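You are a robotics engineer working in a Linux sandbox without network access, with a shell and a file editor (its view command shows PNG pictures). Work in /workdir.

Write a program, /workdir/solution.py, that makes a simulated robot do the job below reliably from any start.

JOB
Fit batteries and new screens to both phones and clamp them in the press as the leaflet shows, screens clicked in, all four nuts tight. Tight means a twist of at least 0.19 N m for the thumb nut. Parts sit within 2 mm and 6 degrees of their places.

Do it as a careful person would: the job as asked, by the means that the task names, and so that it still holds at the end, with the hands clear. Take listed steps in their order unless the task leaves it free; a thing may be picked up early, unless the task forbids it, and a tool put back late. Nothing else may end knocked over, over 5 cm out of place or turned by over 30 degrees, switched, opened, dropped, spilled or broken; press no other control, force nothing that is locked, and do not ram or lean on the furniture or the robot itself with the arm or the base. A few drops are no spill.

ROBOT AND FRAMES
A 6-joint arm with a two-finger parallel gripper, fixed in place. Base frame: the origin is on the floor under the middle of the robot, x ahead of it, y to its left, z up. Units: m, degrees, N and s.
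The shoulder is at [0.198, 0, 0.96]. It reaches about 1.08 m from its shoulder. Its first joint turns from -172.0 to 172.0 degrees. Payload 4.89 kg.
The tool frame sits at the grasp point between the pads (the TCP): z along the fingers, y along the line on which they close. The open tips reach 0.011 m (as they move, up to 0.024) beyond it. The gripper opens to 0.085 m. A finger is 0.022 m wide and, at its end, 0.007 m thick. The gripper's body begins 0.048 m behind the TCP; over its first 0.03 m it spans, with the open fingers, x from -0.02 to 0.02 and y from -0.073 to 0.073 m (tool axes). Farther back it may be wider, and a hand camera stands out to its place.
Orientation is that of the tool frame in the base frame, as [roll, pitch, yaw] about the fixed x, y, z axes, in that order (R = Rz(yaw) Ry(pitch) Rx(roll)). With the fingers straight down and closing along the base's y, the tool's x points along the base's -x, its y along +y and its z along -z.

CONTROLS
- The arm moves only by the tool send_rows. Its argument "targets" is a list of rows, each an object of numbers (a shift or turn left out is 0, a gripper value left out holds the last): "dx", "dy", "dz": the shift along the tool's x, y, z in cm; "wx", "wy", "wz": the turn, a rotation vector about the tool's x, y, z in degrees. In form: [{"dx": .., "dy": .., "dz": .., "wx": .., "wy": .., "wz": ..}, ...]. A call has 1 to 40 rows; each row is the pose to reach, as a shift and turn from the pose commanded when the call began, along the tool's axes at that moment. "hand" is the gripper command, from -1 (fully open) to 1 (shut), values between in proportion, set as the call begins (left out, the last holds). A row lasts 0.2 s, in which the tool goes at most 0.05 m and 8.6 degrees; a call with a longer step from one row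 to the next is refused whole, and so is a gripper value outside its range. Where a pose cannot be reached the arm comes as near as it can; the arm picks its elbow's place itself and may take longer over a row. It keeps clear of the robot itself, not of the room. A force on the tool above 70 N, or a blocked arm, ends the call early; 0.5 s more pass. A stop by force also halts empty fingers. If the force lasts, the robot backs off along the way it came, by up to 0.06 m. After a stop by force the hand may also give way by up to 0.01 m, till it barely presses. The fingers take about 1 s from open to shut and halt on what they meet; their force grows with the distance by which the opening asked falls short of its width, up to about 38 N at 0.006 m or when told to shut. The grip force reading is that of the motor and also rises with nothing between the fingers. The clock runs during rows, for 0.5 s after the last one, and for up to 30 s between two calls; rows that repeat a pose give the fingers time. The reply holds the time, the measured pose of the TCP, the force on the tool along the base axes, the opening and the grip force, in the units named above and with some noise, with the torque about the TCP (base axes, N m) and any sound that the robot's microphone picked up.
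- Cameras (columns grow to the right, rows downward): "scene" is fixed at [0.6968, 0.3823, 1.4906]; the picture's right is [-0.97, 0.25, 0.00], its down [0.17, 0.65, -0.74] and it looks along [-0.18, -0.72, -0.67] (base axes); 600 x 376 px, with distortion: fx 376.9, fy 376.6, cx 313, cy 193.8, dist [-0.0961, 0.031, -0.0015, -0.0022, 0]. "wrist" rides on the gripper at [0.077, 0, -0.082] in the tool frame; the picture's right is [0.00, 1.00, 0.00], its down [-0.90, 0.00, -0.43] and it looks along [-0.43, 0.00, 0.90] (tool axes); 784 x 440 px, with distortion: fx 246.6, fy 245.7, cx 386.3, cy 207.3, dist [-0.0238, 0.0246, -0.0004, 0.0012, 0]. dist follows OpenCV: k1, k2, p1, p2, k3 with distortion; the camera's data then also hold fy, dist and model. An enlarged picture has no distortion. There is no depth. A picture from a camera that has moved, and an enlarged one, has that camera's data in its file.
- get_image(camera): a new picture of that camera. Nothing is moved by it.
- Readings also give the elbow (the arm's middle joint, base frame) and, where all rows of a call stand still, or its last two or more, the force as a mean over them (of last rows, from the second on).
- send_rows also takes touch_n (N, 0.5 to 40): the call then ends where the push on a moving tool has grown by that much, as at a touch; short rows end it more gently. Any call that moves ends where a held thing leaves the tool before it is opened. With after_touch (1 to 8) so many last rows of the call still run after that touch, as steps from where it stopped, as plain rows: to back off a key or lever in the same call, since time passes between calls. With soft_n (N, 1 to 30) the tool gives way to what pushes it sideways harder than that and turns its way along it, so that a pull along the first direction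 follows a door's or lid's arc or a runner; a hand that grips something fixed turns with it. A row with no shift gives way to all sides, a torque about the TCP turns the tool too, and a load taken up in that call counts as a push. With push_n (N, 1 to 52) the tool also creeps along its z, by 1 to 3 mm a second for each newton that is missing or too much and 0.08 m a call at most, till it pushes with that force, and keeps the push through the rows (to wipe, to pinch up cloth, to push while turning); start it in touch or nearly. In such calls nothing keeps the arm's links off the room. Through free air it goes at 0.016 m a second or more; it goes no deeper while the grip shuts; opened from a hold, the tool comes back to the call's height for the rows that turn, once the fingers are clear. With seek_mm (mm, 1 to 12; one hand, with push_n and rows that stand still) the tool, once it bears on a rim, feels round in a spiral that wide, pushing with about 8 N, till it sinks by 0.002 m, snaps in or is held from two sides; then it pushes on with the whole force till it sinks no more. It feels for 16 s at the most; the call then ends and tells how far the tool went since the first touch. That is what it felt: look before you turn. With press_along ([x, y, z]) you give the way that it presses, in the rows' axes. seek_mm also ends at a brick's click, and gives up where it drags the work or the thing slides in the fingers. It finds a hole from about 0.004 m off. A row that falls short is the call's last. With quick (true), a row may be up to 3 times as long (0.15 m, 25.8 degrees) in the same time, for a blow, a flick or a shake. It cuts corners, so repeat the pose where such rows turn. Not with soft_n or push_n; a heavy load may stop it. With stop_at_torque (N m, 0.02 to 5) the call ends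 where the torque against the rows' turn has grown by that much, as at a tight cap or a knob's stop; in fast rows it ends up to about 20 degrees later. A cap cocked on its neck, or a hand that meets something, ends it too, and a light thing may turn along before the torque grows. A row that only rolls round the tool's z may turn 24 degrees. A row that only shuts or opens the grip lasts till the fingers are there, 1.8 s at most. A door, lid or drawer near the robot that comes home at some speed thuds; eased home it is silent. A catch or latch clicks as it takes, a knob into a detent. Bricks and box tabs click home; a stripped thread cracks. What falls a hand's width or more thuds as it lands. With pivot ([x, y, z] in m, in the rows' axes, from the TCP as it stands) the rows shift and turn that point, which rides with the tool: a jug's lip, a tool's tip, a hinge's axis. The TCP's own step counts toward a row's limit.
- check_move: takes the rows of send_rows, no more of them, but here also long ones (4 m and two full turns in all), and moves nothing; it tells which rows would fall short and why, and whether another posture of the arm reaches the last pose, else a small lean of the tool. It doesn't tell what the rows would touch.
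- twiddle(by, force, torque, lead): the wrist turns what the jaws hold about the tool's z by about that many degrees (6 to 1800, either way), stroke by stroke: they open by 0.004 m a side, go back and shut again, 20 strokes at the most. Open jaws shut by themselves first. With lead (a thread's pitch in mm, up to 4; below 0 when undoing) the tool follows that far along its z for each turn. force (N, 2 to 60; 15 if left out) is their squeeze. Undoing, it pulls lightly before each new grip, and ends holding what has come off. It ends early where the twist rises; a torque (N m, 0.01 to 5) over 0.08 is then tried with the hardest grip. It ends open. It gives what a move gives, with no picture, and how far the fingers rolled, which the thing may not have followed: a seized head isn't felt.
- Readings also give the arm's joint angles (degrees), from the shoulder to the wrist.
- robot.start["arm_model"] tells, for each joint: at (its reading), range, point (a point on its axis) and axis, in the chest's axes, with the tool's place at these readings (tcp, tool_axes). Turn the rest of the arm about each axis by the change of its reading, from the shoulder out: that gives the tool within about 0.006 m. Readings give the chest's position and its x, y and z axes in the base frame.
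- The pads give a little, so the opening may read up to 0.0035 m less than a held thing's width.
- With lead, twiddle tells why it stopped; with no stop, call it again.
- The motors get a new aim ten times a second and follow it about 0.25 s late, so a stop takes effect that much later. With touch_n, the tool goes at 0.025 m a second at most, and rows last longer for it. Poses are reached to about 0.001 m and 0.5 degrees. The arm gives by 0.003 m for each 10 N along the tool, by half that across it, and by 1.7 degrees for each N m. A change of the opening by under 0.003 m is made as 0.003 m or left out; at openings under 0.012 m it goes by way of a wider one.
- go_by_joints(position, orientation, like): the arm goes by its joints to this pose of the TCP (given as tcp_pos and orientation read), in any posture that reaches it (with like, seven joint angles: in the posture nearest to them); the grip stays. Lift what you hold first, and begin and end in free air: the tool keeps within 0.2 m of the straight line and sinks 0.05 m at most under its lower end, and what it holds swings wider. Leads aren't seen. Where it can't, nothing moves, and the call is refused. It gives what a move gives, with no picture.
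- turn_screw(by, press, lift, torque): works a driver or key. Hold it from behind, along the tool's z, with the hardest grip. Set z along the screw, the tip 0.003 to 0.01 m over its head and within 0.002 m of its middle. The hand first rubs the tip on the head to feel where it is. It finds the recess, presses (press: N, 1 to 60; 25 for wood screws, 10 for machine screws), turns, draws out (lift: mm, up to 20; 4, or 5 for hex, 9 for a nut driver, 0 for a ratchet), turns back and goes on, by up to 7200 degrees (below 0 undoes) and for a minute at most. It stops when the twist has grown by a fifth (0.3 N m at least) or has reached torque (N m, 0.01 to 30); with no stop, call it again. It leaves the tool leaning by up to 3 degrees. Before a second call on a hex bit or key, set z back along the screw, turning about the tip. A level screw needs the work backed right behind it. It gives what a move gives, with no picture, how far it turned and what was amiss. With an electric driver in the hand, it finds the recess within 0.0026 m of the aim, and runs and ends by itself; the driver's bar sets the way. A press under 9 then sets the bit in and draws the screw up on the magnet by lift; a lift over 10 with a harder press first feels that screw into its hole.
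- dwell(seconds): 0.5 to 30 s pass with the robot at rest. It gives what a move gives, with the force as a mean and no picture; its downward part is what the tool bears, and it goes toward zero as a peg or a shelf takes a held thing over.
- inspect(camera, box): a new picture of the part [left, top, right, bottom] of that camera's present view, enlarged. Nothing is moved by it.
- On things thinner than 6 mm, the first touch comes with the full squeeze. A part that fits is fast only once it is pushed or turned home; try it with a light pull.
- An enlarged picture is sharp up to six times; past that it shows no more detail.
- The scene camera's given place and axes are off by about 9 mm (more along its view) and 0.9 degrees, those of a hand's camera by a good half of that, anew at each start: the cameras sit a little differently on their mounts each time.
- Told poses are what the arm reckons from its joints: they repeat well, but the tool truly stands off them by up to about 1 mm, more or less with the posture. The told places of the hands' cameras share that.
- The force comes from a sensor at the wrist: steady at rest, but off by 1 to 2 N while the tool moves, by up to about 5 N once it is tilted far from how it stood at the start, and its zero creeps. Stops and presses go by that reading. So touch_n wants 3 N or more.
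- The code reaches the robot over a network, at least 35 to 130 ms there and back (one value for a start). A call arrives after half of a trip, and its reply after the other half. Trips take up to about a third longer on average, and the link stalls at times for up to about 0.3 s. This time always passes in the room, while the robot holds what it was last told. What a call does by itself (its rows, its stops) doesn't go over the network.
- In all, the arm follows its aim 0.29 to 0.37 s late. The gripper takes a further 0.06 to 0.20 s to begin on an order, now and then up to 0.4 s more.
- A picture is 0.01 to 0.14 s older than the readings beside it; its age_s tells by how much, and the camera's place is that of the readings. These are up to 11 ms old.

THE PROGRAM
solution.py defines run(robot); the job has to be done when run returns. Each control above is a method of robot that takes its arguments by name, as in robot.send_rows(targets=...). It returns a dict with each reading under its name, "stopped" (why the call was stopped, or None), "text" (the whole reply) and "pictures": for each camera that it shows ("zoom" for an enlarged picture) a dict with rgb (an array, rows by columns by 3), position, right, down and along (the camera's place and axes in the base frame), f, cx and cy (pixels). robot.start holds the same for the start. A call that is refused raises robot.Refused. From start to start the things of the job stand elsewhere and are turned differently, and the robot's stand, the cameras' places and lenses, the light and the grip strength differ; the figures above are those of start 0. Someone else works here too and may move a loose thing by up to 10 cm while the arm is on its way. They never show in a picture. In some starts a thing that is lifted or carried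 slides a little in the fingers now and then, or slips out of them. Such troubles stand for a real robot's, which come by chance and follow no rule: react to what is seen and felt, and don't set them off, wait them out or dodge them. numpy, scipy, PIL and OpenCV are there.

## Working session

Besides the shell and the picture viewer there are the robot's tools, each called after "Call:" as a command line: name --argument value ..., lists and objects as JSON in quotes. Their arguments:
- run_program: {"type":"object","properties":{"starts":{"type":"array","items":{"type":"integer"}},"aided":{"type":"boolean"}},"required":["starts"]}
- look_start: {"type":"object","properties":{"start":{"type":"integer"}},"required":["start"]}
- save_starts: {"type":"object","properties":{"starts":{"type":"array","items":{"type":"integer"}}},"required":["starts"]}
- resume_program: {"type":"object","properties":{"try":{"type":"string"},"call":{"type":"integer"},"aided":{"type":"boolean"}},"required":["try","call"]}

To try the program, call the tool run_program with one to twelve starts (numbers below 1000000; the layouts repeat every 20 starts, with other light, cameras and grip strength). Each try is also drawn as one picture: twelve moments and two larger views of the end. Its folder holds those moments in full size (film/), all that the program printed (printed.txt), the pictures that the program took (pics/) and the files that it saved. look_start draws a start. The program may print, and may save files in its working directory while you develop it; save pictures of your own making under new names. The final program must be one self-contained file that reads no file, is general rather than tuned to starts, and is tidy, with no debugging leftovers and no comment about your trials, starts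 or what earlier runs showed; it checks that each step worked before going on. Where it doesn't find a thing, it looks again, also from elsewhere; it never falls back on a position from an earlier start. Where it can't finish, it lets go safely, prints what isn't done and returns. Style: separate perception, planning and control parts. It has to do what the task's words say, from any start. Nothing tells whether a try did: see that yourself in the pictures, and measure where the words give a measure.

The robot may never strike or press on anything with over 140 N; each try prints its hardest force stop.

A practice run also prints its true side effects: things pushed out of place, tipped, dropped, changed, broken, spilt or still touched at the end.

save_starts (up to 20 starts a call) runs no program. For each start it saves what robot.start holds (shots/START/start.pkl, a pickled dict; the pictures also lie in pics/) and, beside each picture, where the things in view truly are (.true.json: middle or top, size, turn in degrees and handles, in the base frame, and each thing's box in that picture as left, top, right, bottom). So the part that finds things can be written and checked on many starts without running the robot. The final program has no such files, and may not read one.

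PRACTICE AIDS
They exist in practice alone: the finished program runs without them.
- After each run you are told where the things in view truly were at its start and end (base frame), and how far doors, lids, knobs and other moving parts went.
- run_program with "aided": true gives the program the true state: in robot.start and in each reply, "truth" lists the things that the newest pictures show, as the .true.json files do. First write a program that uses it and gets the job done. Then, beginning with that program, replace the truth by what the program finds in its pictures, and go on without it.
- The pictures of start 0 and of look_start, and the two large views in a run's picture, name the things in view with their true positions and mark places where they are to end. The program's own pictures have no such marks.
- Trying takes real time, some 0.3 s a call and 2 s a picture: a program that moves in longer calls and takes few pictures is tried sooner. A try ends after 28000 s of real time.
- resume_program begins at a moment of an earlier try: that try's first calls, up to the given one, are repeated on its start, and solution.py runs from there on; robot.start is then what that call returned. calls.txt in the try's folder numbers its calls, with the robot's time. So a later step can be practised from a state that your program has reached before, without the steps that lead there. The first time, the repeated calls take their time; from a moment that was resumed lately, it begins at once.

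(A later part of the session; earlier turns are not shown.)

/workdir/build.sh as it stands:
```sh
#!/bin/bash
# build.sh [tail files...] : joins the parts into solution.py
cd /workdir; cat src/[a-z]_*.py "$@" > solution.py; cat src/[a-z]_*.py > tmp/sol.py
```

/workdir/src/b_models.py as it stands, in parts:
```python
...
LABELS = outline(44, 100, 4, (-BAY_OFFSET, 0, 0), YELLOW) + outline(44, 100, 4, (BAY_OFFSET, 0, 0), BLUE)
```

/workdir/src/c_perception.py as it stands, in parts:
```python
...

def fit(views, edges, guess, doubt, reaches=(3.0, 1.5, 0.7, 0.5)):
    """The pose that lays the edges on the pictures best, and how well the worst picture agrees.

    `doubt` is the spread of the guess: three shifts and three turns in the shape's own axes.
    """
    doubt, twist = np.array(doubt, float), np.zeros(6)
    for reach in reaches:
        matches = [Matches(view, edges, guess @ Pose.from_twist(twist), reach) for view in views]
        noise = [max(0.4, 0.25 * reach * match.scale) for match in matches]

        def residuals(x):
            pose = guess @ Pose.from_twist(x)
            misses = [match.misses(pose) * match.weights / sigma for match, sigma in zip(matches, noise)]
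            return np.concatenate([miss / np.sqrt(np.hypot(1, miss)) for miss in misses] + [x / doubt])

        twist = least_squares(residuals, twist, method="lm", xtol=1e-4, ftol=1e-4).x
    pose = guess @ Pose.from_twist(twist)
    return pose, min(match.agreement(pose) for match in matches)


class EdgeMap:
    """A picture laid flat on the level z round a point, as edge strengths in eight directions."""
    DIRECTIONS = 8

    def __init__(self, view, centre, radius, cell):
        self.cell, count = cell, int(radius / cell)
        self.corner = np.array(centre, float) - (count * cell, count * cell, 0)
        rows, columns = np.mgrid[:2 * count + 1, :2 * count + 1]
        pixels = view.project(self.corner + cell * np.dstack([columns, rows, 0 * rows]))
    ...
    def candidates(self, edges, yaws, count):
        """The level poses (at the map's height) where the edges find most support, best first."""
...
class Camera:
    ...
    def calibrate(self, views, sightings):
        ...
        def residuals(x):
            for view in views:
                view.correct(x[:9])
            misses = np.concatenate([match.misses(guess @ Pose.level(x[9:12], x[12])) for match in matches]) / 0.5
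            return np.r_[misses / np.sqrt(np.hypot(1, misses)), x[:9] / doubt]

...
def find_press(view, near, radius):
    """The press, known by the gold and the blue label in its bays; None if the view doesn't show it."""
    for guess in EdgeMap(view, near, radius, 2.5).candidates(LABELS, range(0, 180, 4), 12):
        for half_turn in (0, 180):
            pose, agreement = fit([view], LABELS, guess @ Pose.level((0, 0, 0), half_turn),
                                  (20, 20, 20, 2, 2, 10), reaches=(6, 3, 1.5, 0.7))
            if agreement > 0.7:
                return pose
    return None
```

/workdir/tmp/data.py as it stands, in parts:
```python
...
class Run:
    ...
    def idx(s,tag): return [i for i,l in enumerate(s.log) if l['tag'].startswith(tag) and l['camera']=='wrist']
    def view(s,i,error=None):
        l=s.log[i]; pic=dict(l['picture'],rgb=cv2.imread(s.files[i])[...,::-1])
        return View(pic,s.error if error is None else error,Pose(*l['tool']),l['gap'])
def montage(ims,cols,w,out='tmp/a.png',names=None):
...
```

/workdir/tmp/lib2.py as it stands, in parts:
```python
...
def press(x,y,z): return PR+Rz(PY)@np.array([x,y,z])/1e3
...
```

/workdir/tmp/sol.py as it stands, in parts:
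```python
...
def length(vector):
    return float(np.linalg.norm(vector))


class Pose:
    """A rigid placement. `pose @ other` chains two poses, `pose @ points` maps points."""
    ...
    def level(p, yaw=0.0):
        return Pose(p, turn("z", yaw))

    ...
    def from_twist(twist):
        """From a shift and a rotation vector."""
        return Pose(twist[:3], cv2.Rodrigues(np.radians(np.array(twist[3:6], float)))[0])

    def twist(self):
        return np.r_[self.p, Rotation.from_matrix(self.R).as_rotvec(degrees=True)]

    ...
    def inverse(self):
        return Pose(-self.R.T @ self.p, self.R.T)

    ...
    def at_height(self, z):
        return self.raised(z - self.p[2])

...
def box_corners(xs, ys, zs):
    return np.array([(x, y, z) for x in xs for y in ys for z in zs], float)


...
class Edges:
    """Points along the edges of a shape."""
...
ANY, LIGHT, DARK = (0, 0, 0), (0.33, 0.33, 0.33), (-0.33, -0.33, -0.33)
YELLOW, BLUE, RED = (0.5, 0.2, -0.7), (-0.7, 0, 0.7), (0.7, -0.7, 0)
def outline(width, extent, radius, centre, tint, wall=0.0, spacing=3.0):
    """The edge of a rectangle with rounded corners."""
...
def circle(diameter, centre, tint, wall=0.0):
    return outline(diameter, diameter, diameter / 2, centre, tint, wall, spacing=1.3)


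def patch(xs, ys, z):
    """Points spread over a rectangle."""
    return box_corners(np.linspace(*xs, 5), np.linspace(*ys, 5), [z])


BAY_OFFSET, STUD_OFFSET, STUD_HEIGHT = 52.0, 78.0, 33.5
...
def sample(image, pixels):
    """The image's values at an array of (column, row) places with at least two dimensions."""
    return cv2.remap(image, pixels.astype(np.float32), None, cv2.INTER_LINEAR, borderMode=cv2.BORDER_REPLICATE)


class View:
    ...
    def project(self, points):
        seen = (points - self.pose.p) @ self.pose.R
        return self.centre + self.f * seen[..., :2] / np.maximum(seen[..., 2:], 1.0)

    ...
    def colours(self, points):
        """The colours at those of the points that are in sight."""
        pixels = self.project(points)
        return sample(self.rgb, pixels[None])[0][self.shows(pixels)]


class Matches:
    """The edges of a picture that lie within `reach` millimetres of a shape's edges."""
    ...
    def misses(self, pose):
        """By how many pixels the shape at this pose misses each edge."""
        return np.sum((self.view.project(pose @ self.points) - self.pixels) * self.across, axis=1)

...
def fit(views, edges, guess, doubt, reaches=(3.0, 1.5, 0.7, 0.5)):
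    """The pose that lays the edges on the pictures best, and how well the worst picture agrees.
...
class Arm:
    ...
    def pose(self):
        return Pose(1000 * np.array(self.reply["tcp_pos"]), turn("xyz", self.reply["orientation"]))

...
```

View /workdir/tmp/a.png

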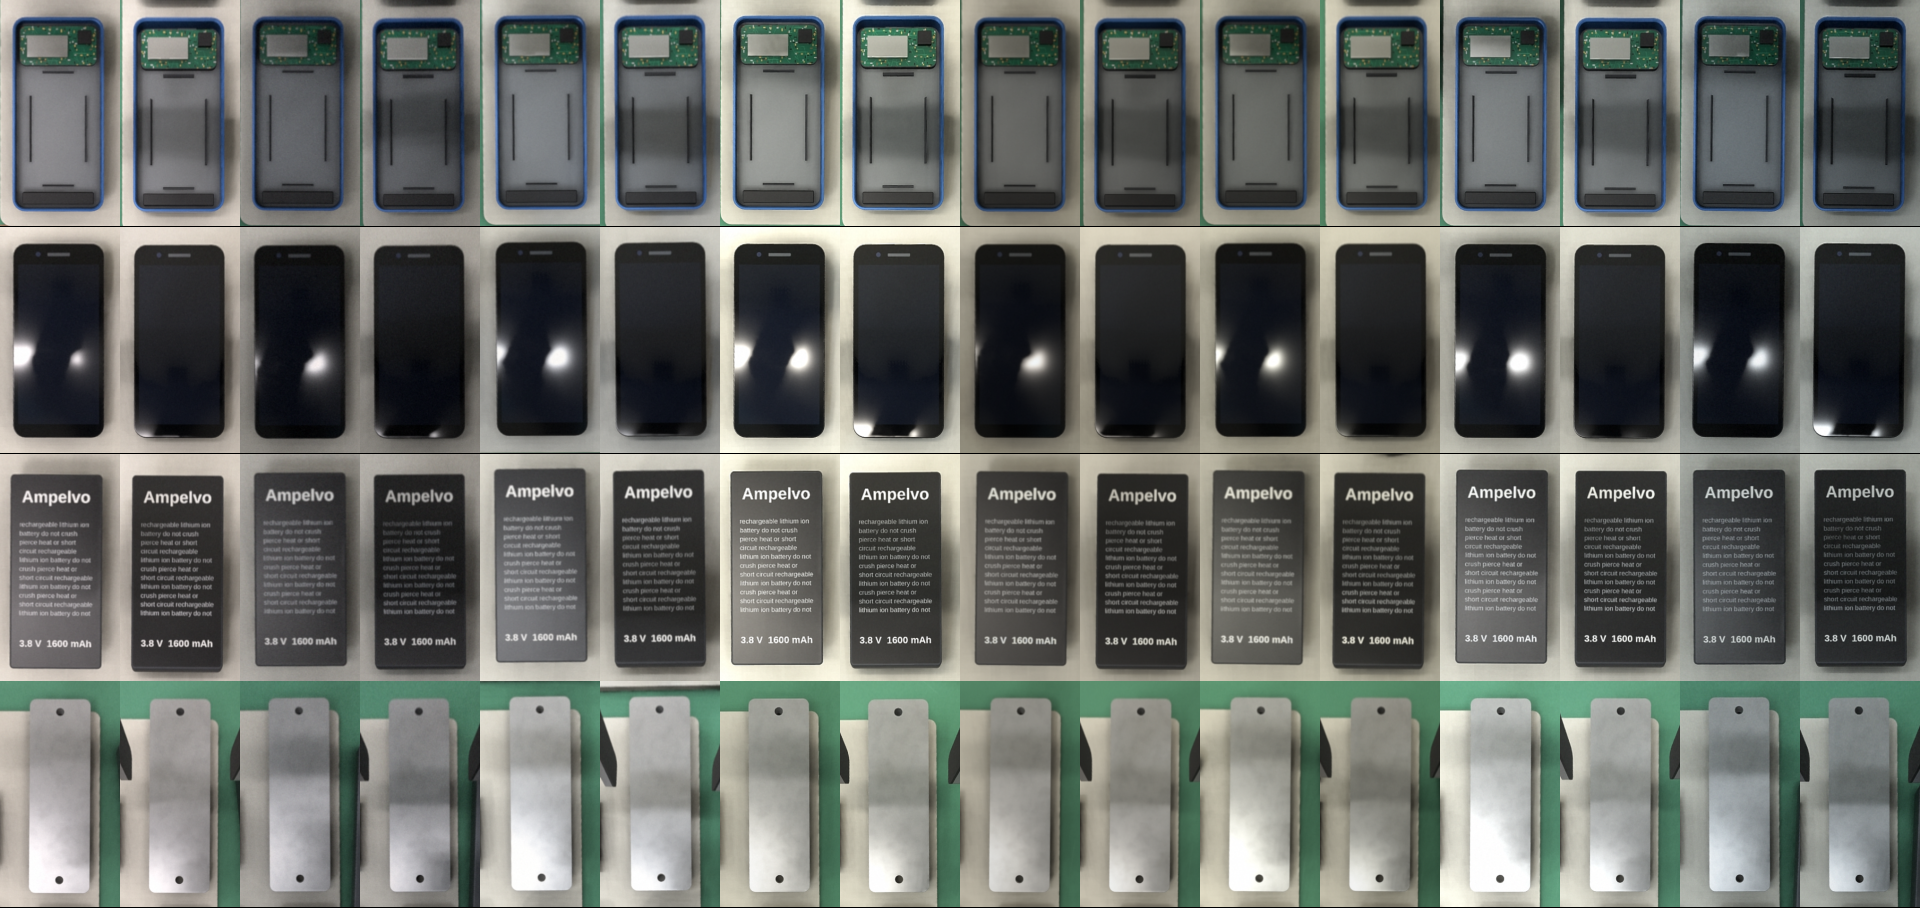

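View /workdir/tmp/b.png

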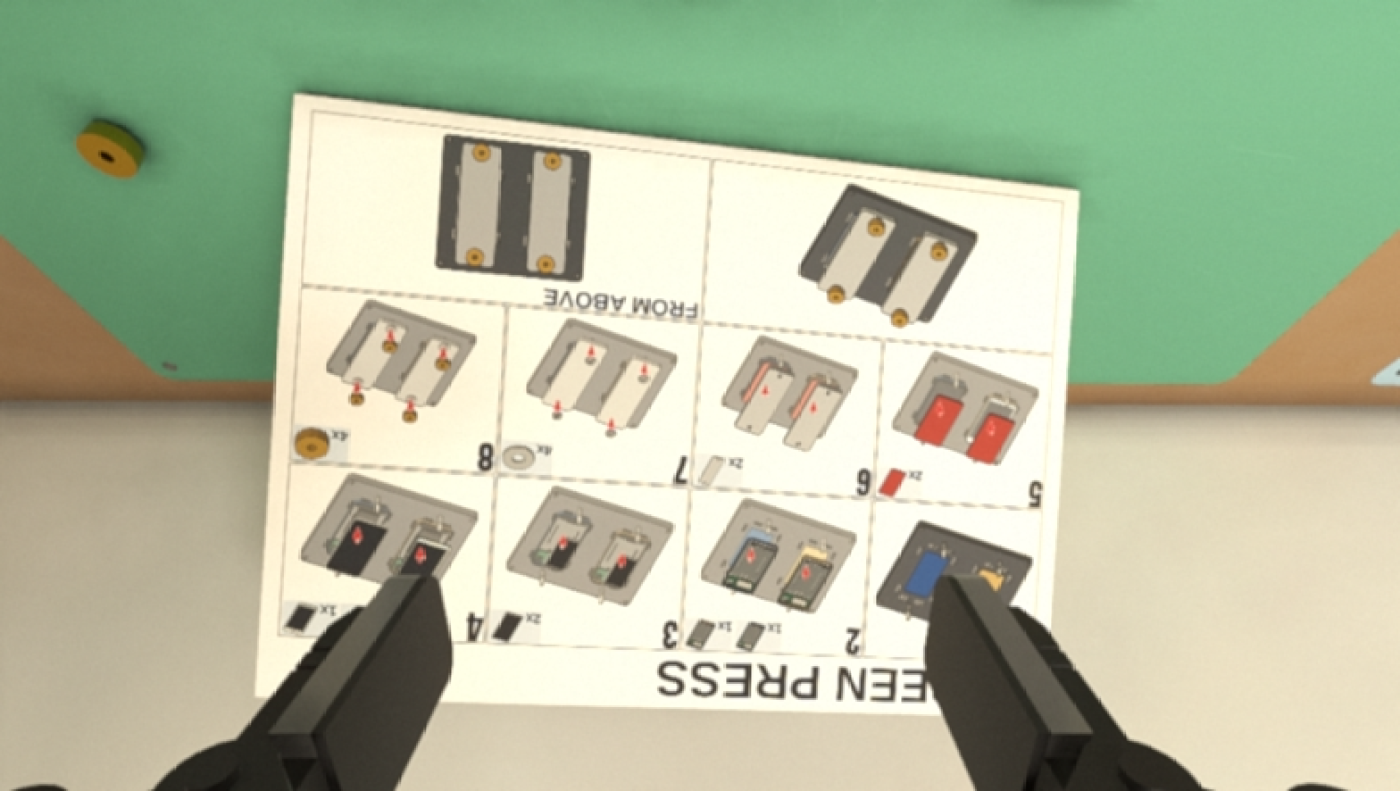

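```bash
cd /workdir; cat >> tmp/data.py <<'E'
def flat(v,pose,hx,hy,z,res):
    xs=np.arange(-hx,hx,res); ys=np.arange(hy,-hy,-res); X,Y=np.meshgrid(xs,ys)
    return sample(v.rgb,v.project(pose@np.dstack([X,Y,0*X+z])))
def tpose(t):
    c=1000*np.array(t['centre']); s=1000*np.array(t['size']); return Pose.level(c-(0,0,s[2]/2),t['yaw']),s
E
python3 - <<'E'
exec(open('tmp/data.py').read())
RS=[Run(d) for d in sorted(glob.glob('runs/015_*'))]
ims=[]
for name in ('washer','thumb nut'):
  for k in (0,-1):
    for r in RS:
      for tag in ('top ','pre '):
        i=r.idx(tag+name)[k]; p,s=tpose(r.log[i]['thing']); p=Pose.level(p.p,r.press.yaw)
        ims.append(flat(r.view(i),p,20,20,s[2],0.2))
print(r.log[i]['thing'])
montage(ims,16,120,'tmp/b.png')
for r in RS:
    L={}
    for i in r.idx('survey'):
        for t in r.log[i]['truth']: L[(t['name'],tuple(t['centre']))]=t
    print(r.d,len(L),[(n[:5],(r.press.inverse()@(1000*np.array(c))).round().tolist()) for n,c in L if 'nut' in n],{n for n,c in L}-{'thumb nut','washer','slim battery','silicone pad','press plate','gold phone body','blue phone body','white screen','black screen'})
r=RS[3]
ims=[]
for nm in ('top white','top black'):
  i=r.idx(nm)[0]; p,s=tpose(r.log[i]['thing']); ims.append(255*(flat(r.view(i),p@Pose.level((0,0,0),90),70,35,s[2],0.1)/255)**(0.5 if 'black' in nm else 1))
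montage(ims,1,1000)
E
```

```text
{'name': 'thumb nut', 'centre': [0.37, -0.844, 0.747], 'size': [0.026, 0.026, 0.015], 'yaw': 53.0, 'tilt': 0, 'foot_top_z': [0.74, 0.755]}
runs/015_start11 17 [('thumb', [-263.0, 109.0, -2.0]), ('thumb', [-448.0, -94.0, -7.0]), ('thumb', [482.0, -157.0, -7.0])] set()
runs/015_start12 18 [('thumb', [-352.0, 98.0, -1.0]), ('thumb', [-436.0, -165.0, -6.0]), ('thumb', [380.0, 49.0, -1.0]), ('thumb', [468.0, -1.0, -6.0])] set()
runs/015_start13 17 [('thumb', [-78.0, 146.0, -7.0]), ('thumb', [-483.0, 30.0, -7.0]), ('thumb', [464.0, 73.0, -7.0])] set()
runs/015_start15 16 [('thumb', [4.0, 139.0, -6.0]), ('thumb', [-412.0, 115.0, -1.0])] set()
runs/015_start18 16 [('thumb', [-502.0, -77.0, -7.0]), ('thumb', [-371.0, 227.0, -7.0])] set()
runs/015_start3 16 [('thumb', [-485.0, -91.0, -6.0]), ('thumb', [-244.0, 87.0, -1.0])] set()
runs/015_start7 17 [('thumb', [-72.0, 114.0, -6.0]), ('thumb', [-508.0, -63.0, -6.0]), ('thumb', [495.0, -74.0, -6.0])] set()
runs/015_start9 17 [('thumb', [-47.0, 156.0, -7.0]), ('thumb', [-471.0, -111.0, -7.0]), ('thumb', [425.0, 168.0, -7.0])] set()
```

View /workdir/tmp/b.png

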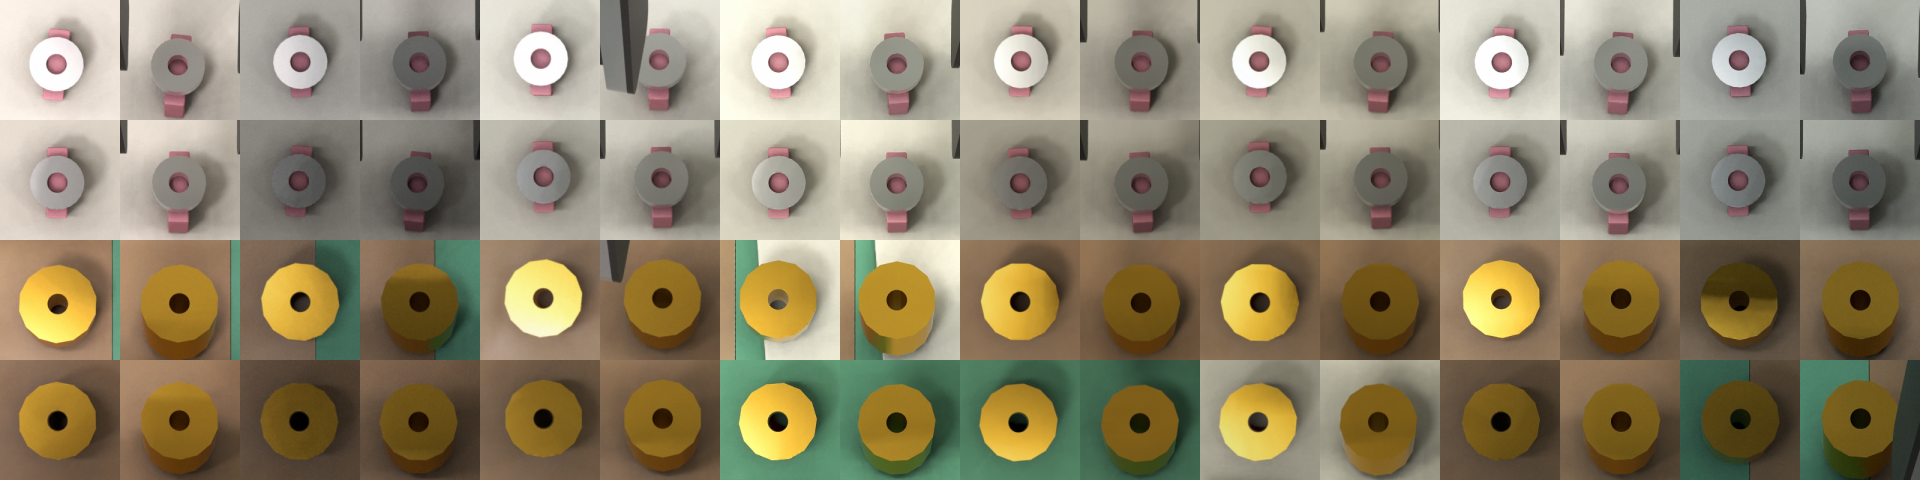

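View /workdir/tmp/a.png

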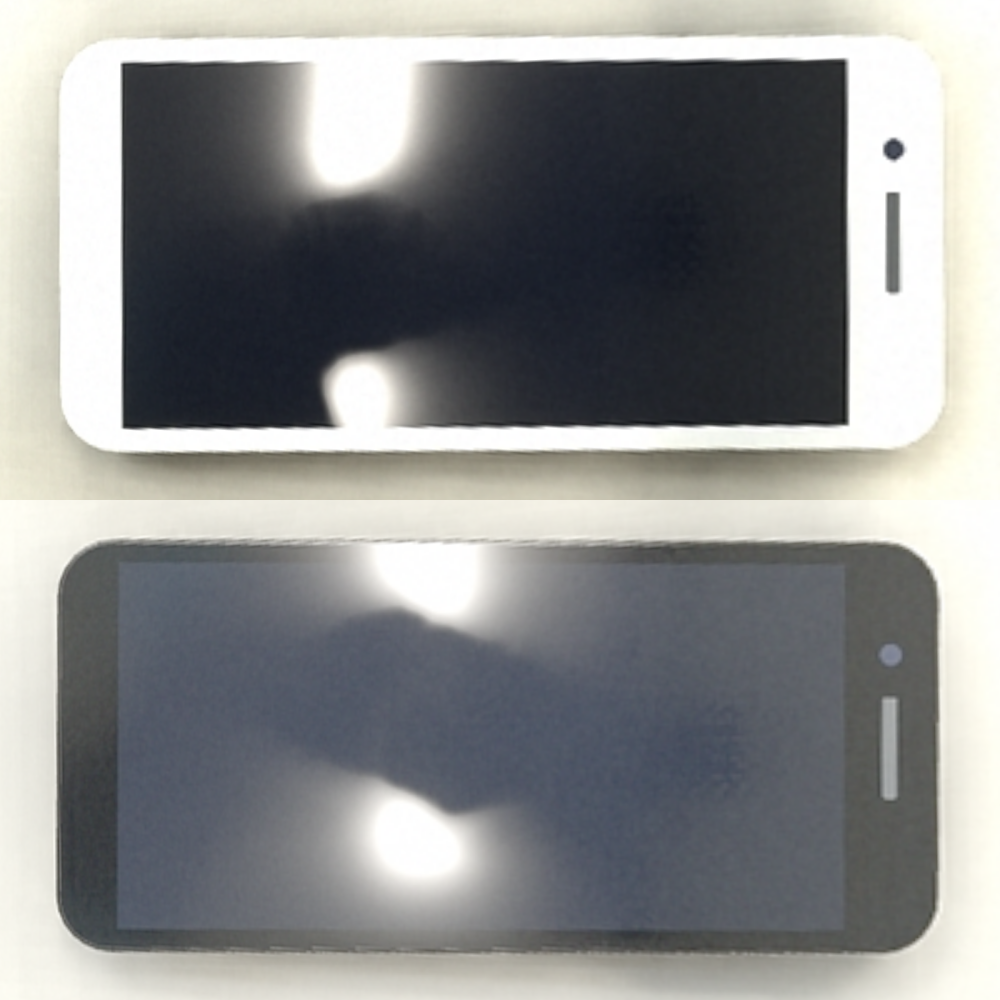

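```bash
cd /workdir; python3 - <<'E'
exec(open('tmp/data.py').read())
RS=[Run(d) for d in sorted(glob.glob('runs/015_*'))]
for r in RS:
    for i in r.idx('pre'):
        p,s=tpose(r.log[i]['thing']); T=Pose(*r.log[i]['tool']); d=T.p-(p.p+(0,0,s[2]+50))
        if length(d)>1.5: print(r.d,i,r.log[i]['call'],r.log[i]['tag'],p.p,d,r.log[i]['gap'])
E
sed -n 30,42p runs/015_start13/calls.txt | cut -c1-330
```

```text
runs/015_start11 18 39 pre thumb nut [841.  134.  739.5] [-12.95  13.68  -0.12] 38.4
runs/015_start11 20 44 pre washer [854.  -2. 753.] [-8.41  7.42 -0.67] 29.6
runs/015_start11 22 49 pre silicone pad [769.   84.  752.5] [-3.65  6.58 -0.4 ] 66.0
runs/015_start11 24 54 pre washer [815. -34. 753.] [-4.24  3.63  0.17] 30.0
runs/015_start11 26 59 pre white screen [701.  28. 753.] [-2.79  3.98 -0.18] 70.4
runs/015_start11 28 64 pre thumb nut [ 852.  -140.   744.5] [-3.35  1.99  0.14] 37.6
runs/015_start11 30 69 pre slim battery [781. -87. 753.] [-2.36  1.7   0.06] 46.4
runs/015_start11 32 74 pre gold phone body [632.  -27.  752.5] [-1.79  1.42  0.12] 70.4
runs/015_start11 34 79 pre press plate [ 743. -163.  753.] [-1.51  0.9   0.32] 68.4
runs/015_start13 18 39 pre thumb nut [ 914.  -105.   739.5] [-21.22   1.67  30.31] 37.699999999999996
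runs/015_start13 20 44 pre washer [ 824. -179.  753.] [-24.79   9.61  15.19] 29.6
runs/015_start13 22 49 pre silicone pad [ 732.  -101.   752.5] [-5.7  16.13 17.45] 66.4
runs/015_start13 24 54 pre washer [ 788. -214.  753.] [-16.42   4.68   4.91] 29.9
runs/015_start13 26 59 pre white screen [ 669. -162.  753.] [-6.35 13.19  6.94] 70.5
runs/015_start13 28 64 pre slim battery [ 759. -270.  753.] [-11.45   3.53   1.06] 46.4
runs/015_start13 30 69 pre gold phone body [ 606.  -224.   752.5] [-6.15 10.54  2.38] 70.5
runs/015_start13 32 74 pre press plate [ 728. -349.  753.] [-8.12  2.25 -0.64] 68.4
runs/015_start13 34 79 pre thumb nut [ 712.  -474.   739.5] [-6.56  2.39 -1.7 ] 37.699999999999996
runs/015_start13 36 84 pre press plate [ 458. -580.  753.] [-3.01  1.92 -1.43] 67.9
runs/015_start13 38 89 pre blue phone body [ 332.  -459.   752.5] [-1.76  0.34  1.25] 69.9
runs/015_start13 42 99 pre black screen [ 271. -522.  753.] [-1.   -0.    1.28] 69.9
runs/015_start15 18 39 pre thumb nut [ 925.  -142.   744.5] [-13.58  12.42  -0.23] 38.4
runs/015_start15 20 44 pre washer [835. -93. 753.] [-6.45  7.54  0.21] 30.0
runs/015_start15 22 49 pre silicone pad [736.  -23.  752.5] [-3.63  6.02 -0.28] 66.4
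runs/015_start15 24 54 pre washer [ 802. -130.  753.] [-3.89  3.81 -0.06] 30.0
runs/015_start15 26 59 pre white screen [678. -89. 753.] [-2.31  4.59 -0.37] 70.4
runs/015_start15 28 64 pre slim battery [ 777. -189.  753.] [-2.95  2.66  0.15] 46.4
runs/015_start15 30 69 pre press plate [ 753. -271.  753.] [-2.69  2.41 -0.61] 68.4
runs/015_start15 32 74 pre gold phone body [ 621.  -156.   752.5] [-1.31  1.9  -0.27] 70.4
runs/015_start15 34 79 pre thumb nut [ 649.  -455.   739.5] [-0.99  1.51 -0.25] 38.4
runs/015_start18 22 49 pre thumb nut [ 870.  -219.   739.5] [-0.95 -0.8  -0.98] 37.5
runs/015_start7 18 39 pre thumb nut [867.  119.  739.5] [-6.22  7.53 -0.06] 37.699999999999996
runs/015_start7 20 44 pre washer [834. -30. 753.] [-3.87  4.95 -1.14] 29.6
runs/015_start7 22 49 pre silicone pad [746.   54.  752.5] [-2.01  3.23 -0.36] 65.9
runs/015_start7 24 54 pre washer [796. -62. 753.] [-2.2   2.53 -0.31] 29.6
runs/015_start7 26 59 pre white screen [679.  -4. 753.] [-1.4   1.88  0.05] 69.9
runs/015_start7 28 64 pre slim battery [ 763. -116.  753.] [-1.53  1.37 -0.16] 45.900000000000006
runs/015_start9 18 39 pre thumb nut [810.  -15.  739.5] [-17.08  15.98  -0.69] 37.699999999999996
runs/015_start9 20 44 pre washer [ 813. -188.  753.] [-10.38   8.47  -0.53] 30.5
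runs/015_start9 22 49 pre silicone pad [ 716.  -116.   752.5] [-5.21  7.48 -1.21] 66.0
runs/015_start9 24 54 pre washer [ 779. -225.  753.] [-5.58  4.79 -0.24] 30.5
runs/015_start9 26 59 pre white screen [ 657. -180.  753.] [-3.58  4.54 -1.18] 70.1
runs/015_start9 28 64 pre slim battery [ 753. -282.  753.] [-3.24  2.48  0.19] 46.1
runs/015_start9 30 69 pre press plate [ 726. -364.  753.] [-2.08  2.31  0.14] 67.9
runs/015_start9 32 74 pre gold phone body [ 597.  -245.   752.5] [-1.9   1.28 -0.41] 70.1
runs/015_start9 34 79 pre thumb nut [ 697.  -503.   739.5] [-0.91  1.82  0.16] 38.4
runs/015_start9 50 119 pre thumb nut [ 370.  -844.   739.5] [-18.61  37.14   1.05] 38.4
30 34.8 s inspect
31 36.3 s send_rows
32 36.4 s inspect
33 39.0 s send_rows
34 39.0 s inspect
35 41.2 s send_rows
36 44.7 s send_rows
37 44.8 s inspect
38 46.5 s send_rows
39 46.6 s inspect
40 47.7 s send_rows
41 49.6 s send_rows
42 49.8 s inspect
```

```bash
cd /workdir; python3 - <<'E'
exec(open('tmp/data.py').read())
import json
for d in ('runs/014_start1','runs/014_start5','runs/014_start0'):
    r=Run(d)
    for i in r.idx('pre thumb'):
        p,s=tpose(r.log[i]['thing']); T=Pose(*r.log[i]['tool']); print(d,p.p,round(np.hypot(p.p[0]-60,p.p[1])),T.p-(p.p+(0,0,s[2]+50)),round(T.tilt,1))
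for s in range(20):
    st=pickle.load(open(f'shots/{s}/start.pkl','rb')); m=st['arm_model']; P=np.array(m['point'])*1000; A=np.array(m['axis'])
    def planar(a,b): d=b-a; return length(d-A[1]*(d@A[1]))
    N=set()
    for f in glob.glob(f'shots/{s}/pics/*.true.json'):
        N|={tuple(t['centre']) for t in json.load(open(f))['things'] if 'nut' in t['name']}
    c=np.array(st['chest position'])*1000
    print(s,c,P[0],round(planar(P[1],P[3])),round(planar(P[3],P[4])),round((P[5]-P[0])@A[1]),round(length(P[5]-P[6])),'|',sorted(round(np.hypot(1000*n[0]-P[0][0],1000*n[1])) for n in N))
E
```

```text
runs/014_start1 [ 942.  -314.   739.5] 936 [-124.61  -37.21   61.62] 3.5
runs/014_start1 [ 837.  -350.   739.5] 852 [-32.04 -17.86  14.42] 1.6
runs/014_start5 [ 960.  -250.   739.5] 934 [-56.93  54.6    3.19] 0.9
runs/014_start5 [ 854.  -197.   744.5] 818 [-29.49  29.71   2.55] 1.5
runs/014_start0 [840.  -59.  739.5] 782 [-24.06 -57.63   6.85] 4.6
runs/014_start0 [ 912.  -310.   744.5] 907 [-51.85  -0.04   0.14] 2.7
0 [  0.    0.  959.9] [60.  0.  0.] 425 392 134 141 | [782, 907]
1 [  0.2   0.1 960.2] [60.  0.  0.] 425 392 134 141 | [852, 936]
2 [ -0.2   0.1 960. ] [60.  0.  0.] 425 392 134 141 | [673, 823]
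3 [  0.    0.1 960.1] [60.  0.  0.] 425 392 134 141 | [706, 755]
4 [  0.1   0.1 960.3] [60.  0.  0.] 425 392 134 141 | [949, 971]
5 [ -0.1  -0.2 959.9] [60.  0.  0.] 425 392 134 141 | [818, 934]
6 [  0.   0. 960.] [60.  0.  0.] 425 392 134 141 | [641, 735, 785, 793]
7 [  0.   -0.1 960. ] [60.  0.  0.] 425 392 134 141 | [589, 699, 816]
8 [ -0.1   0.1 959.9] [60.  0.  0.] 425 392 134 141 | [671, 686]
9 [  0.1   0.  959.9] [60.  0.  0.] 425 392 134 141 | [750, 812, 899]
10 [  0.2  -0.  959.9] [60.  0.  0.] 425 392 134 141 | [803, 834]
11 [  0.   -0.1 959.9] [60.  0.  0.] 425 392 134 141 | [480, 544, 792, 804]
12 [ -0.   0. 960.] [60.  0.  0.] 425 392 134 141 | [546, 670, 686, 691]
13 [  0.1  -0.1 959.9] [60.  0.  0.] 425 392 134 141 | [806, 837, 860]
14 [ -0.    0.  959.8] [60.  0.  0.] 425 392 134 141 | [741, 907]
15 [  0.1   0.  960.1] [60.  0.  0.] 425 392 134 141 | [744, 877]
16 [  0.   -0.1 960. ] [60.  0.  0.] 425 392 134 141 | [755, 815, 930]
17 [  0.1   0.2 960. ] [60.  0.  0.] 425 392 134 141 | [424, 833]
18 [ -0.1  -0.2 960.1] [60.  0.  0.] 425 392 134 141 | [694, 839]
19 [ -0.    0.  960.2] [60.  0.  0.] 425 392 134 141 | [769, 899]
```

```bash
cd /workdir; python3 - <<'E'
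s=open('src/b_models.py').read()
s=s.replace('''def patch(xs, ys, z):
    """Points spread over a rectangle."""
    return box_corners(np.linspace(*xs, 5), np.linspace(*ys, 5), [z])
''','''def hole(diameter, centre, tint, wall=0.0):
    rim = circle(diameter, centre, tint, wall)
    return Edges(rim.points, -rim.normals, rim.walls, rim.tints)


def slab(size, radius, tint):
    return outline(size[0], size[1], radius, (0, 0, size[2]), tint, wall=size[2])


def patch(xs, ys, z, count=5):
    """Points spread over a rectangle."""
    return box_corners(np.linspace(*xs, count), np.linspace(*ys, count), [z])
''')
s=s.rstrip('\n')+'''


# Each of these tests takes a function that gives the colours at points in the part's frame.

def balance(colours, first, second):
    """How far one channel outweighs another, from -1 to 1."""
    return float(np.median((colours[:, first] - colours[:, second]) / (colours[:, first] + colours[:, second] + 10)))


def brightness(colours):
    return float(np.median(colours.mean(axis=1))) + 5


def is_grey(colours):
    return max(abs(balance(colours, 0, 2)), abs(balance(colours, 0, 1))) < 0.17


def body_test(warm):
    def test(colours_at):
        rim = balance(colours_at(outline(56.4, 122.4, 7.2, (0, 0, 7), ANY).points), 0, 2)
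        board = colours_at(np.r_[patch((-20, 20), (34.5, 37), 4), patch((8, 20), (36, 43), 4)])
        return (rim > 0.12 if warm else rim < -0.08) and balance(board, 1, 0) > 0.12
    return test


def screen_test(white):
    def test(colours_at):
        display = colours_at(patch((-20, 20), (-45, 40), 2))
        bezel = brightness(colours_at(np.r_[patch((12, 22), (51, 58), 2), patch((-18, 18), (-59, -56), 2)]))
        slot = brightness(colours_at(patch((-5, 5), (54.8, 55.2), 2)))
        if white:
            return bezel > 2 * brightness(display) and slot < 0.9 * bezel
        return bezel < 1.8 * brightness(display) and slot > 1.15 * bezel and brightness(display) < 110
    return test


def battery_test(colours_at):
    name, rating = (colours_at(patch((-11, 11), (y - 1.5, y + 1.5), 4, 12)).mean() for y in (26.5, -27))
    label = colours_at(patch((-13, 13), (-22, -19), 4))
    return name > 1.15 * brightness(label) and name > rating and is_grey(label)


def pad_test(colours_at):
    return balance(colours_at(patch((-22, 22), (-52, 52), 5)), 0, 1) > 0.3


def plate_test(colours_at):
    return is_grey(colours_at(patch((-22, 22), (-60, 60), 8)))


def washer_test(colours_at):
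    return is_grey(colours_at(circle(12.5, (0, 0, 2), ANY).points))


def nut_test(colours_at):
    face = colours_at(circle(17, (0, 0, 15), ANY).points)
    return balance(face, 0, 2) > 0.15 and brightness(colours_at(patch((-1, 1), (-1, 1), 15))) < 0.85 * brightness(face)


@dataclass(frozen=True, eq=False)
class Part:
    name: str
    size: tuple             # width between the fingers, length and height
    edges: Edges
    test: Callable          # tells the part, and which way round it lies, by its colours
    symmetry: int           # the turn after which it is the same again; 0 for a round part
    tips: float             # the height of the fingertips over its underside in a grasp
    squeeze: float = 4.0    # by how much the opening asked falls short of its width

    def corners(self, margin=0.0):
        x, y = self.size[0] / 2 + margin, self.size[1] / 2 + margin
        return box_corners((-x, x), (-y, y), (0, self.size[2]))


BODY_SIZE, SCREEN_SIZE, BATTERY_SIZE = (58, 124, 7), (58, 124, 2), (34, 72, 4)
PAD_SIZE, PLATE_SIZE = (54, 118, 5), (56, 180, 8)
GOLD_BODY = Part("gold phone body", BODY_SIZE, slab(BODY_SIZE, 8, YELLOW), body_test(True), 360, 1.5)
BLUE_BODY = Part("blue phone body", BODY_SIZE, slab(BODY_SIZE, 8, BLUE), body_test(False), 360, 1.5)
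BATTERY = Part("battery", BATTERY_SIZE, slab(BATTERY_SIZE, 1, ANY), battery_test, 360, 0.7)
WHITE_SCREEN = Part("white screen", SCREEN_SIZE, slab(SCREEN_SIZE, 8, ANY) + outline(51, 101.6, 0, (0, -2.5, 2), DARK),
                    screen_test(True), 360, -0.6)
BLACK_SCREEN = Part("black screen", SCREEN_SIZE, slab(SCREEN_SIZE, 8, ANY), screen_test(False), 360, -0.6)
PAD = Part("pad", PAD_SIZE, slab(PAD_SIZE, 7, RED), pad_test, 180, 0.7)
PLATE = Part("plate", PLATE_SIZE, slab(PLATE_SIZE, 8, ANY) + hole(7, (0, STUD_OFFSET, 8), ANY)
             + hole(7, (0, -STUD_OFFSET, 8), ANY), plate_test, 180, 0.5, squeeze=8.0)
WASHER = Part("washer", (18, 18, 2), circle(18, (0, 0, 2), ANY, 2) + hole(6.6, (0, 0, 2), ANY, 2), washer_test, 0, -0.6)
NUT = Part("nut", (25.6, 25.6, 15), circle(25.6, (0, 0, 15), ANY, 11) + hole(6.6, (0, 0, 15), LIGHT), nut_test, 0, 6.0)
PARTS = (GOLD_BODY, BLUE_BODY, BATTERY, WHITE_SCREEN, BLACK_SCREEN, PAD, PLATE, WASHER, NUT)


'''
open('src/b_models.py','w').write(s)
E
./build.sh; cat > tmp/dims.py <<'E'
exec(open('tmp/data.py').read())
import sol
RS=[Run(d) for d in sorted(glob.glob('runs/015_*'))]
NAME={'gold phone body':GOLD_BODY,'blue phone body':BLUE_BODY,'slim battery':BATTERY,'white screen':WHITE_SCREEN,'black screen':BLACK_SCREEN,'silicone pad':PAD,'press plate':PLATE,'washer':WASHER,'thumb nut':NUT}
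for nm,part in NAME.items():
    out=[];M=[]
    for r in RS:
        for i in r.idx('top '+nm):
            p,s=tpose(r.log[i]['thing']); p=p.at_height({753:753,752:753,740:740,739:740,744:745,745:745}[int(p.p[2])])
            if part.symmetry==0: p=Pose.level(p.p,r.press.yaw)
            vs=[r.view(i),r.view(i+1)]
            d=(5,5,5,3,3,5 if part.symmetry else 0.01)
            q,a=fit(vs,part.edges,p,d); q1,a1=fit(vs[:1],part.edges,p,d); q2,a2=fit(vs[1:],part.edges,p,d)
            out.append(np.r_[(p.inverse()@q).twist(),a,(q.inverse()@q1).twist()[:5],a1,(q.inverse()@q2).twist()[:5],a2,part.test(lambda x:vs[0].colours(q@x)),part.test(lambda x:vs[1].colours(q@x))])
            m=Matches(vs[0],part.edges,q,1.0); e=np.full(len(m.found),np.nan); e[m.found]=-m.misses(q)/m.scale; M.append(e)
    out=np.array(out); print(nm,len(out),'agree min',out[:,[6,12,18]].min(0),'test',out[:,19:].mean(0))
    print('  both mean',out[:,:6].mean(0),'sd',out[:,:6].std(0)); print('  top  mean',out[:,7:12].mean(0),'sd',out[:,7:12].std(0),' pre mean',out[:,13:18].mean(0),'sd',out[:,13:18].std(0))
    e=np.nanmedian(M,0); P=part.edges.points; N=part.edges.normals; out_=np.sum(P[:,:2]*N[:,:2],1)
    if part.symmetry:
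        inner=(abs(P[:,0])<part.size[0]/2-2)&(abs(P[:,1])<part.size[1]/2-5); diag=(abs(N[:,0]*N[:,1])>0.4)
        print('  edge excess: x %.2f y %.2f corner %.2f'%(np.nanmean(e[(abs(N[:,0])>.99)&~inner]),np.nanmean(e[(abs(N[:,1])>.99)&~inner]),np.nanmean(e[diag&~inner]) if diag.any() else 0), 'inner',np.array([np.nanmean(e[inner&(N@d>0.7)]) for d in ((1,0,0),(-1,0,0),(0,1,0),(0,-1,0))]) if inner.any() else '')
    else: print('  edge excess outer %.2f hole %.2f'%(np.nanmean(e[out_>0]),np.nanmean(e[out_<0])))
E
python3 tmp/dims.py 2>&1 | grep -v Warn
```

```text
gold phone body 8 agree min [0.66 1.   0.97] test [1. 1.]
  both mean [-0.16 -0.26 -0.58 -0.22 -0.08 -0.03] sd [0.64 0.54 0.27 0.28 0.28 0.43]
  top  mean [ 0.04  0.04  0.2  -0.27 -0.04] sd [0.21 0.07 0.2  0.3  0.4 ]  pre mean [-0.02  0.41 -0.18 -0.17 -0.06] sd [0.14 0.32 0.27 0.31 0.33]
  edge excess: x 0.07 y 0.00 corner -0.10 inner 
blue phone body 8 agree min [0.81 1.   0.97] test [1. 1.]
  both mean [-0.25 -0.1  -0.95 -0.18 -0.16 -0.07] sd [0.72 0.49 0.22 0.13 0.31 0.29]
  top  mean [-0.03  0.03  0.06 -0.13  0.11] sd [0.17 0.06 0.2  0.12 0.33]  pre mean [ 0.04  0.41 -0.13 -0.23  0.07] sd [0.12 0.41 0.25 0.35 0.35]
  edge excess: x 0.06 y -0.01 corner -0.07 inner 
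slim battery 16 agree min [0.65 0.98 1.  ] test [0.5  0.44]
  both mean [-0.38 -0.22 -0.78 -0.45 -0.18 -0.08] sd [0.7  0.54 0.51 1.08 0.32 0.41]
  top  mean [ 0.01 -0.05 -0.22  0.06  0.06] sd [0.22 0.1  0.47 1.26 0.46]  pre mean [ 0.    0.32 -0.46  0.25  0.09] sd [0.18 0.23 0.5  0.77 0.37]
  edge excess: x -0.01 y -0.08 corner 0.00 inner 
white screen 8 agree min [0.83 0.97 1.  ] test [1. 1.]
  both mean [-0.22 -0.1  -0.23 -0.18 -0.17 -0.03] sd [0.55 0.8  0.16 0.1  0.22 0.41]
  top  mean [-0.03  0.01 -0.05 -0.14 -0.02] sd [0.11 0.04 0.15 0.07 0.26]  pre mean [ 0.03  0.02 -0.02  0.05  0.16] sd [0.1  0.1  0.11 0.1  0.22]
  edge excess: x -0.05 y -0.07 corner -0.16 inner [0.08 0.13 0.08 0.02]
black screen 8 agree min [0.41 0.94 0.97] test [1. 1.]
  both mean [-0.24 -0.01 -0.88 -0.12 -0.09 -0.08] sd [0.48 0.45 0.22 0.21 0.44 0.3 ]
  top  mean [ 0.11 -0.09 -0.29  0.12 -0.15] sd [0.27 0.09 0.12 0.29 0.49]  pre mean [-0.01  0.21 -0.18  0.09 -0.09] sd [0.13 0.2  0.19 0.18 0.48]
  edge excess: x -0.08 y -0.01 corner -0.11 inner 
silicone pad 16 agree min [0.57 0.98 0.97] test [1. 1.]
  both mean [-0.35 -0.1  -1.37  0.   -0.1  -0.04] sd [0.65 0.47 0.5  0.53 0.44 0.37]
  top  mean [-0.   -0.02 -0.19 -0.03 -0.18] sd [0.15 0.13 0.37 0.53 0.47]  pre mean [ 0.03  0.29 -0.22  0.    0.01] sd [0.16 0.35 0.45 0.4  0.5 ]
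  edge excess: x -0.03 y -0.04 corner 0.28 inner 
press plate 16 agree min [0.71 0.91 0.89] test [1. 1.]
  both mean [-0.25 -0.07 -0.87  0.04 -0.13 -0.04] sd [0.58 0.64 0.33 0.17 0.36 0.36]
  top  mean [ 0.   -0.01 -0.07 -0.01  0.01] sd [0.13 0.07 0.19 0.15 0.38]  pre mean [ 0.01  0.05 -0.06  0.03 -0.03] sd [0.11 0.12 0.22 0.17 0.37]
  edge excess: x -0.04 y -0.08 corner 0.58 inner [-0.1  -0.06 -0.23  0.  ]
washer 32 agree min [0.58 0.83 0.87] test [1. 1.]
  both mean [-0.2  -0.24 -0.44  0.02 -0.49 -0.  ] sd [0.61 0.65 0.32 0.79 2.56 0.  ]
  top  mean [-0.02 -0.01  0.13  0.09  0.56] sd [0.15 0.05 0.43 0.81 2.58]  pre mean [-0.05  0.16 -0.32  0.19  0.37] sd [0.3  0.26 0.46 0.79 2.6 ]
  edge excess outer -0.01 hole -0.10
thumb nut 22 agree min [0.57 0.95 0.96] test [1. 1.]
  both mean [-0.27 -0.36 -0.41 -0.21  0.13 -0.  ] sd [0.71 0.65 0.45 0.73 1.63 0.  ]
  top  mean [ 0.07  0.09  0.26  0.39 -0.26] sd [0.45 0.19 0.45 0.7  1.68]  pre mean [ 0.06  0.27 -0.26  0.49 -0.23] sd [0.31 0.8  0.79 1.42 1.61]
  edge excess outer 0.02 hole -0.06
```

```bash
cd /workdir; python3 - <<'E'
s=open('src/b_models.py').read()
s=s.replace('slab(PAD_SIZE, 7, RED)','slab(PAD_SIZE, 6, RED)').replace('slab(PLATE_SIZE, 8, ANY)','slab(PLATE_SIZE, 6.5, ANY)').replace('hole(6.6, (0, 0, 2), ANY, 2)','hole(6.8, (0, 0, 2), ANY, 2)')
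a=s.index('def battery_test'); b=s.index('def pad_test')
s=s[:a]+'''def battery_test(colours_at):
    ends = [(colours_at(patch((-11, 11), (25.5 * end, 28.5 * end), 4, 12)),
             colours_at(patch((-13, 13), (31.5 * end, 33 * end), 4))) for end in (-1, 1)]
    return all(print_.mean() + 5 > 1.06 * brightness(blank) and is_grey(blank) for print_, blank in ends)


'''+s[b:]
s=s.replace('battery_test, 360','battery_test, 180')
open('src/b_models.py','w').write(s)
s=open('src/c_perception.py').read()
a=s.index('def fit('); b=s.index('class EdgeMap')
s=s[:a]+'''def fit(view, edges, guess, doubt, reaches=(4.0, 2.0, 1.0, 0.5)):
    """The pose that lays the edges on the picture best, and how well the picture agrees.

    `doubt` is the spread of the guess: three shifts and three turns in the shape's own axes.
    """
    doubt, twist = np.array(doubt, float), np.zeros(6)
    for reach in reaches:
        matches = Matches(view, edges, guess @ Pose.from_twist(twist), reach)
        weights = matches.weights / max(0.4, 0.25 * reach * matches.scale)

        def residuals(x):
            return np.r_[softened(matches.misses(guess @ Pose.from_twist(x)) * weights), x / doubt]

        twist = least_squares(residuals, twist, method="lm", xtol=1e-4, ftol=1e-4).x
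    pose = guess @ Pose.from_twist(twist)
    return pose, matches.agreement(pose)


def softened(misses):
    """Residuals whose squares grow only linearly for outliers."""
    return misses / np.sqrt(np.hypot(1, misses))


'''+s[b:]
s=s.replace("np.r_[misses / np.sqrt(np.hypot(1, misses)), x[:9] / doubt]","np.r_[softened(misses), x[:9] / doubt]").replace("fit([view], LABELS","fit(view, LABELS")
s+='''@dataclass(eq=False)
class Sighting:
    part: Part
    pose: Pose
    agreement: float


def recognise(view, part, guess, doubt):
    """The part near a guessed pose, or None if the picture doesn't bear it out."""
    doubt = (*doubt[:5], doubt[5] if part.symmetry else 0.01)
    pose, agreement = fit(view, part.edges, guess, doubt)

    def colours_at(points):
        colours = view.colours(pose @ points)
        return colours if len(colours) else np.full((1, 3), np.nan)

    return Sighting(part, pose, agreement) if agreement > 0.72 and part.test(colours_at) else None


def search(view, parts, centre, radius, level, yaw, doubt=(5, 5, 4, 2, 2, 5)):
    """The parts that lie about level round a point. Of poses that are alike, the one nearest `yaw` is told."""
    found, maps = [], {}
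    for part in parts:
        top = level + part.size[2]
        if top not in maps:
            maps[top] = EdgeMap(view, (*centre[:2], top), radius, 1.25)
        yaws = yaw + np.arange(-90, 90, 3) if part.symmetry else [yaw]
        for candidate in maps[top].candidates(part.edges, yaws, 8 if part.symmetry else 16):
            for half_turn in (0, 180) if part.symmetry == 360 else (0,):
                seen = recognise(view, part, candidate @ Pose.level((0, 0, -part.size[2]), half_turn), doubt)
                if seen:
                    found.append(seen)
                    break
    return distinct(found)


def distinct(sightings):
    """Of several sightings of the same thing, keep the best."""
    kept = []
    for seen in sorted(sightings, key=lambda seen: -seen.agreement):
        if all(other.part is not seen.part or length((other.pose.p - seen.pose.p)[:2]) > 0.7 * seen.part.size[0]
               for other in kept):
            kept.append(seen)
    return kept


'''
open('src/c_perception.py','w').write(s)
E
./build.sh; cat >> tmp/data.py <<'E'
NAME={'gold phone body':GOLD_BODY,'blue phone body':BLUE_BODY,'slim battery':BATTERY,'white screen':WHITE_SCREEN,'black screen':BLACK_SCREEN,'silicone pad':PAD,'press plate':PLATE,'washer':WASHER,'thumb nut':NUT}
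def draw(v,seen):
    im=v.rgb.clip(0,255).astype(np.uint8).copy()
    for s in seen:
        for q in v.project(s.pose@s.part.edges.points): cv2.circle(im,tuple(q.round().astype(int).tolist()),1,(255,0,255),-1)
    return im
E
cat > tmp/t3.py <<'E'
exec(open('tmp/data.py').read())
from collections import Counter
ims=[]
for d in sorted(glob.glob('runs/015_*')):
    r=Run(d); P=r.press; A=[]; t=time.time()
    for i,(x,y) in zip(r.idx('survey'),((-230,-90),(-230,130),(230,130),(230,-90))):
        v=r.view(i); f=search(v,PARTS,P@(x,y,0),340,P.p[2]-4,P.yaw); A+=f
        if d[-2:] in('15','t3'): ims.append(draw(v,f))
    A=distinct(A); c=Counter(s.part.name for s in A)
    print(d,round(time.time()-t,1),[c[p.name] for p in PARTS],'min agree',np.array([min([s.agreement for s in A if s.part is p]+[9]) for p in PARTS]),[(P.inverse()@s.pose.p).round().astype(int).tolist() for s in A if s.part is NUT])
montage(ims,4,490)
E
python3 tmp/t3.py
```

```text
runs/015_start11 15.0 [1, 0, 2, 1, 3, 2, 2, 7, 4] min agree [1.   9.   1.   0.93 0.8  1.   1.   0.75 0.91] [[-264, 108, -12], [440, -61, -7], [479, -159, -10], [-446, -94, -10]]
runs/015_start12 15.2 [0, 0, 2, 1, 3, 2, 3, 4, 4] min agree [9.   9.   1.   0.73 0.84 1.   0.82 0.88 0.84] [[-353, 97, -8], [465, -2, -10], [382, 49, -14], [-434, -166, -10]]
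runs/015_start13 14.3 [1, 1, 2, 1, 1, 2, 2, 5, 3] min agree [0.99 1.   0.91 1.   1.   1.   0.96 0.75 0.86] [[-81, 146, -7], [462, 73, -10], [-478, 30, -9]]
runs/015_start15 14.6 [1, 0, 2, 1, 2, 2, 4, 7, 4] min agree [1.   9.   1.   0.94 0.86 1.   0.74 0.77 1.  ] [[-413, 114, -9], [1, 139, -11], [267, 104, -10], [449, -35, -11]]
runs/015_start18 13.2 [1, 0, 2, 1, 2, 2, 4, 4, 4] min agree [1.   9.   1.   0.75 0.91 1.   0.76 0.75 0.88] [[440, -42, -9], [492, 3, -10], [-499, -77, -12], [-369, 225, -9]]
runs/015_start3 14.2 [1, 0, 2, 1, 4, 2, 2, 4, 4] min agree [0.98 9.   1.   0.9  0.8  1.   0.99 0.83 0.88] [[449, -31, -11], [-243, 88, -13], [43, 128, -9], [-482, -90, -11]]
runs/015_start7 13.7 [1, 0, 2, 1, 3, 2, 2, 6, 4] min agree [1.   9.   1.   0.94 0.78 1.   1.   0.73 1.  ] [[-505, -63, -12], [-73, 114, -10], [418, -76, -11], [494, -75, -11]]
runs/015_start9 14.2 [1, 0, 3, 1, 3, 2, 4, 10, 4] min agree [1.   9.   0.76 0.98 0.81 1.   0.74 0.73 1.  ] [[-470, -110, -12], [-49, 155, -12], [278, 159, -12], [424, 167, -12]]
```

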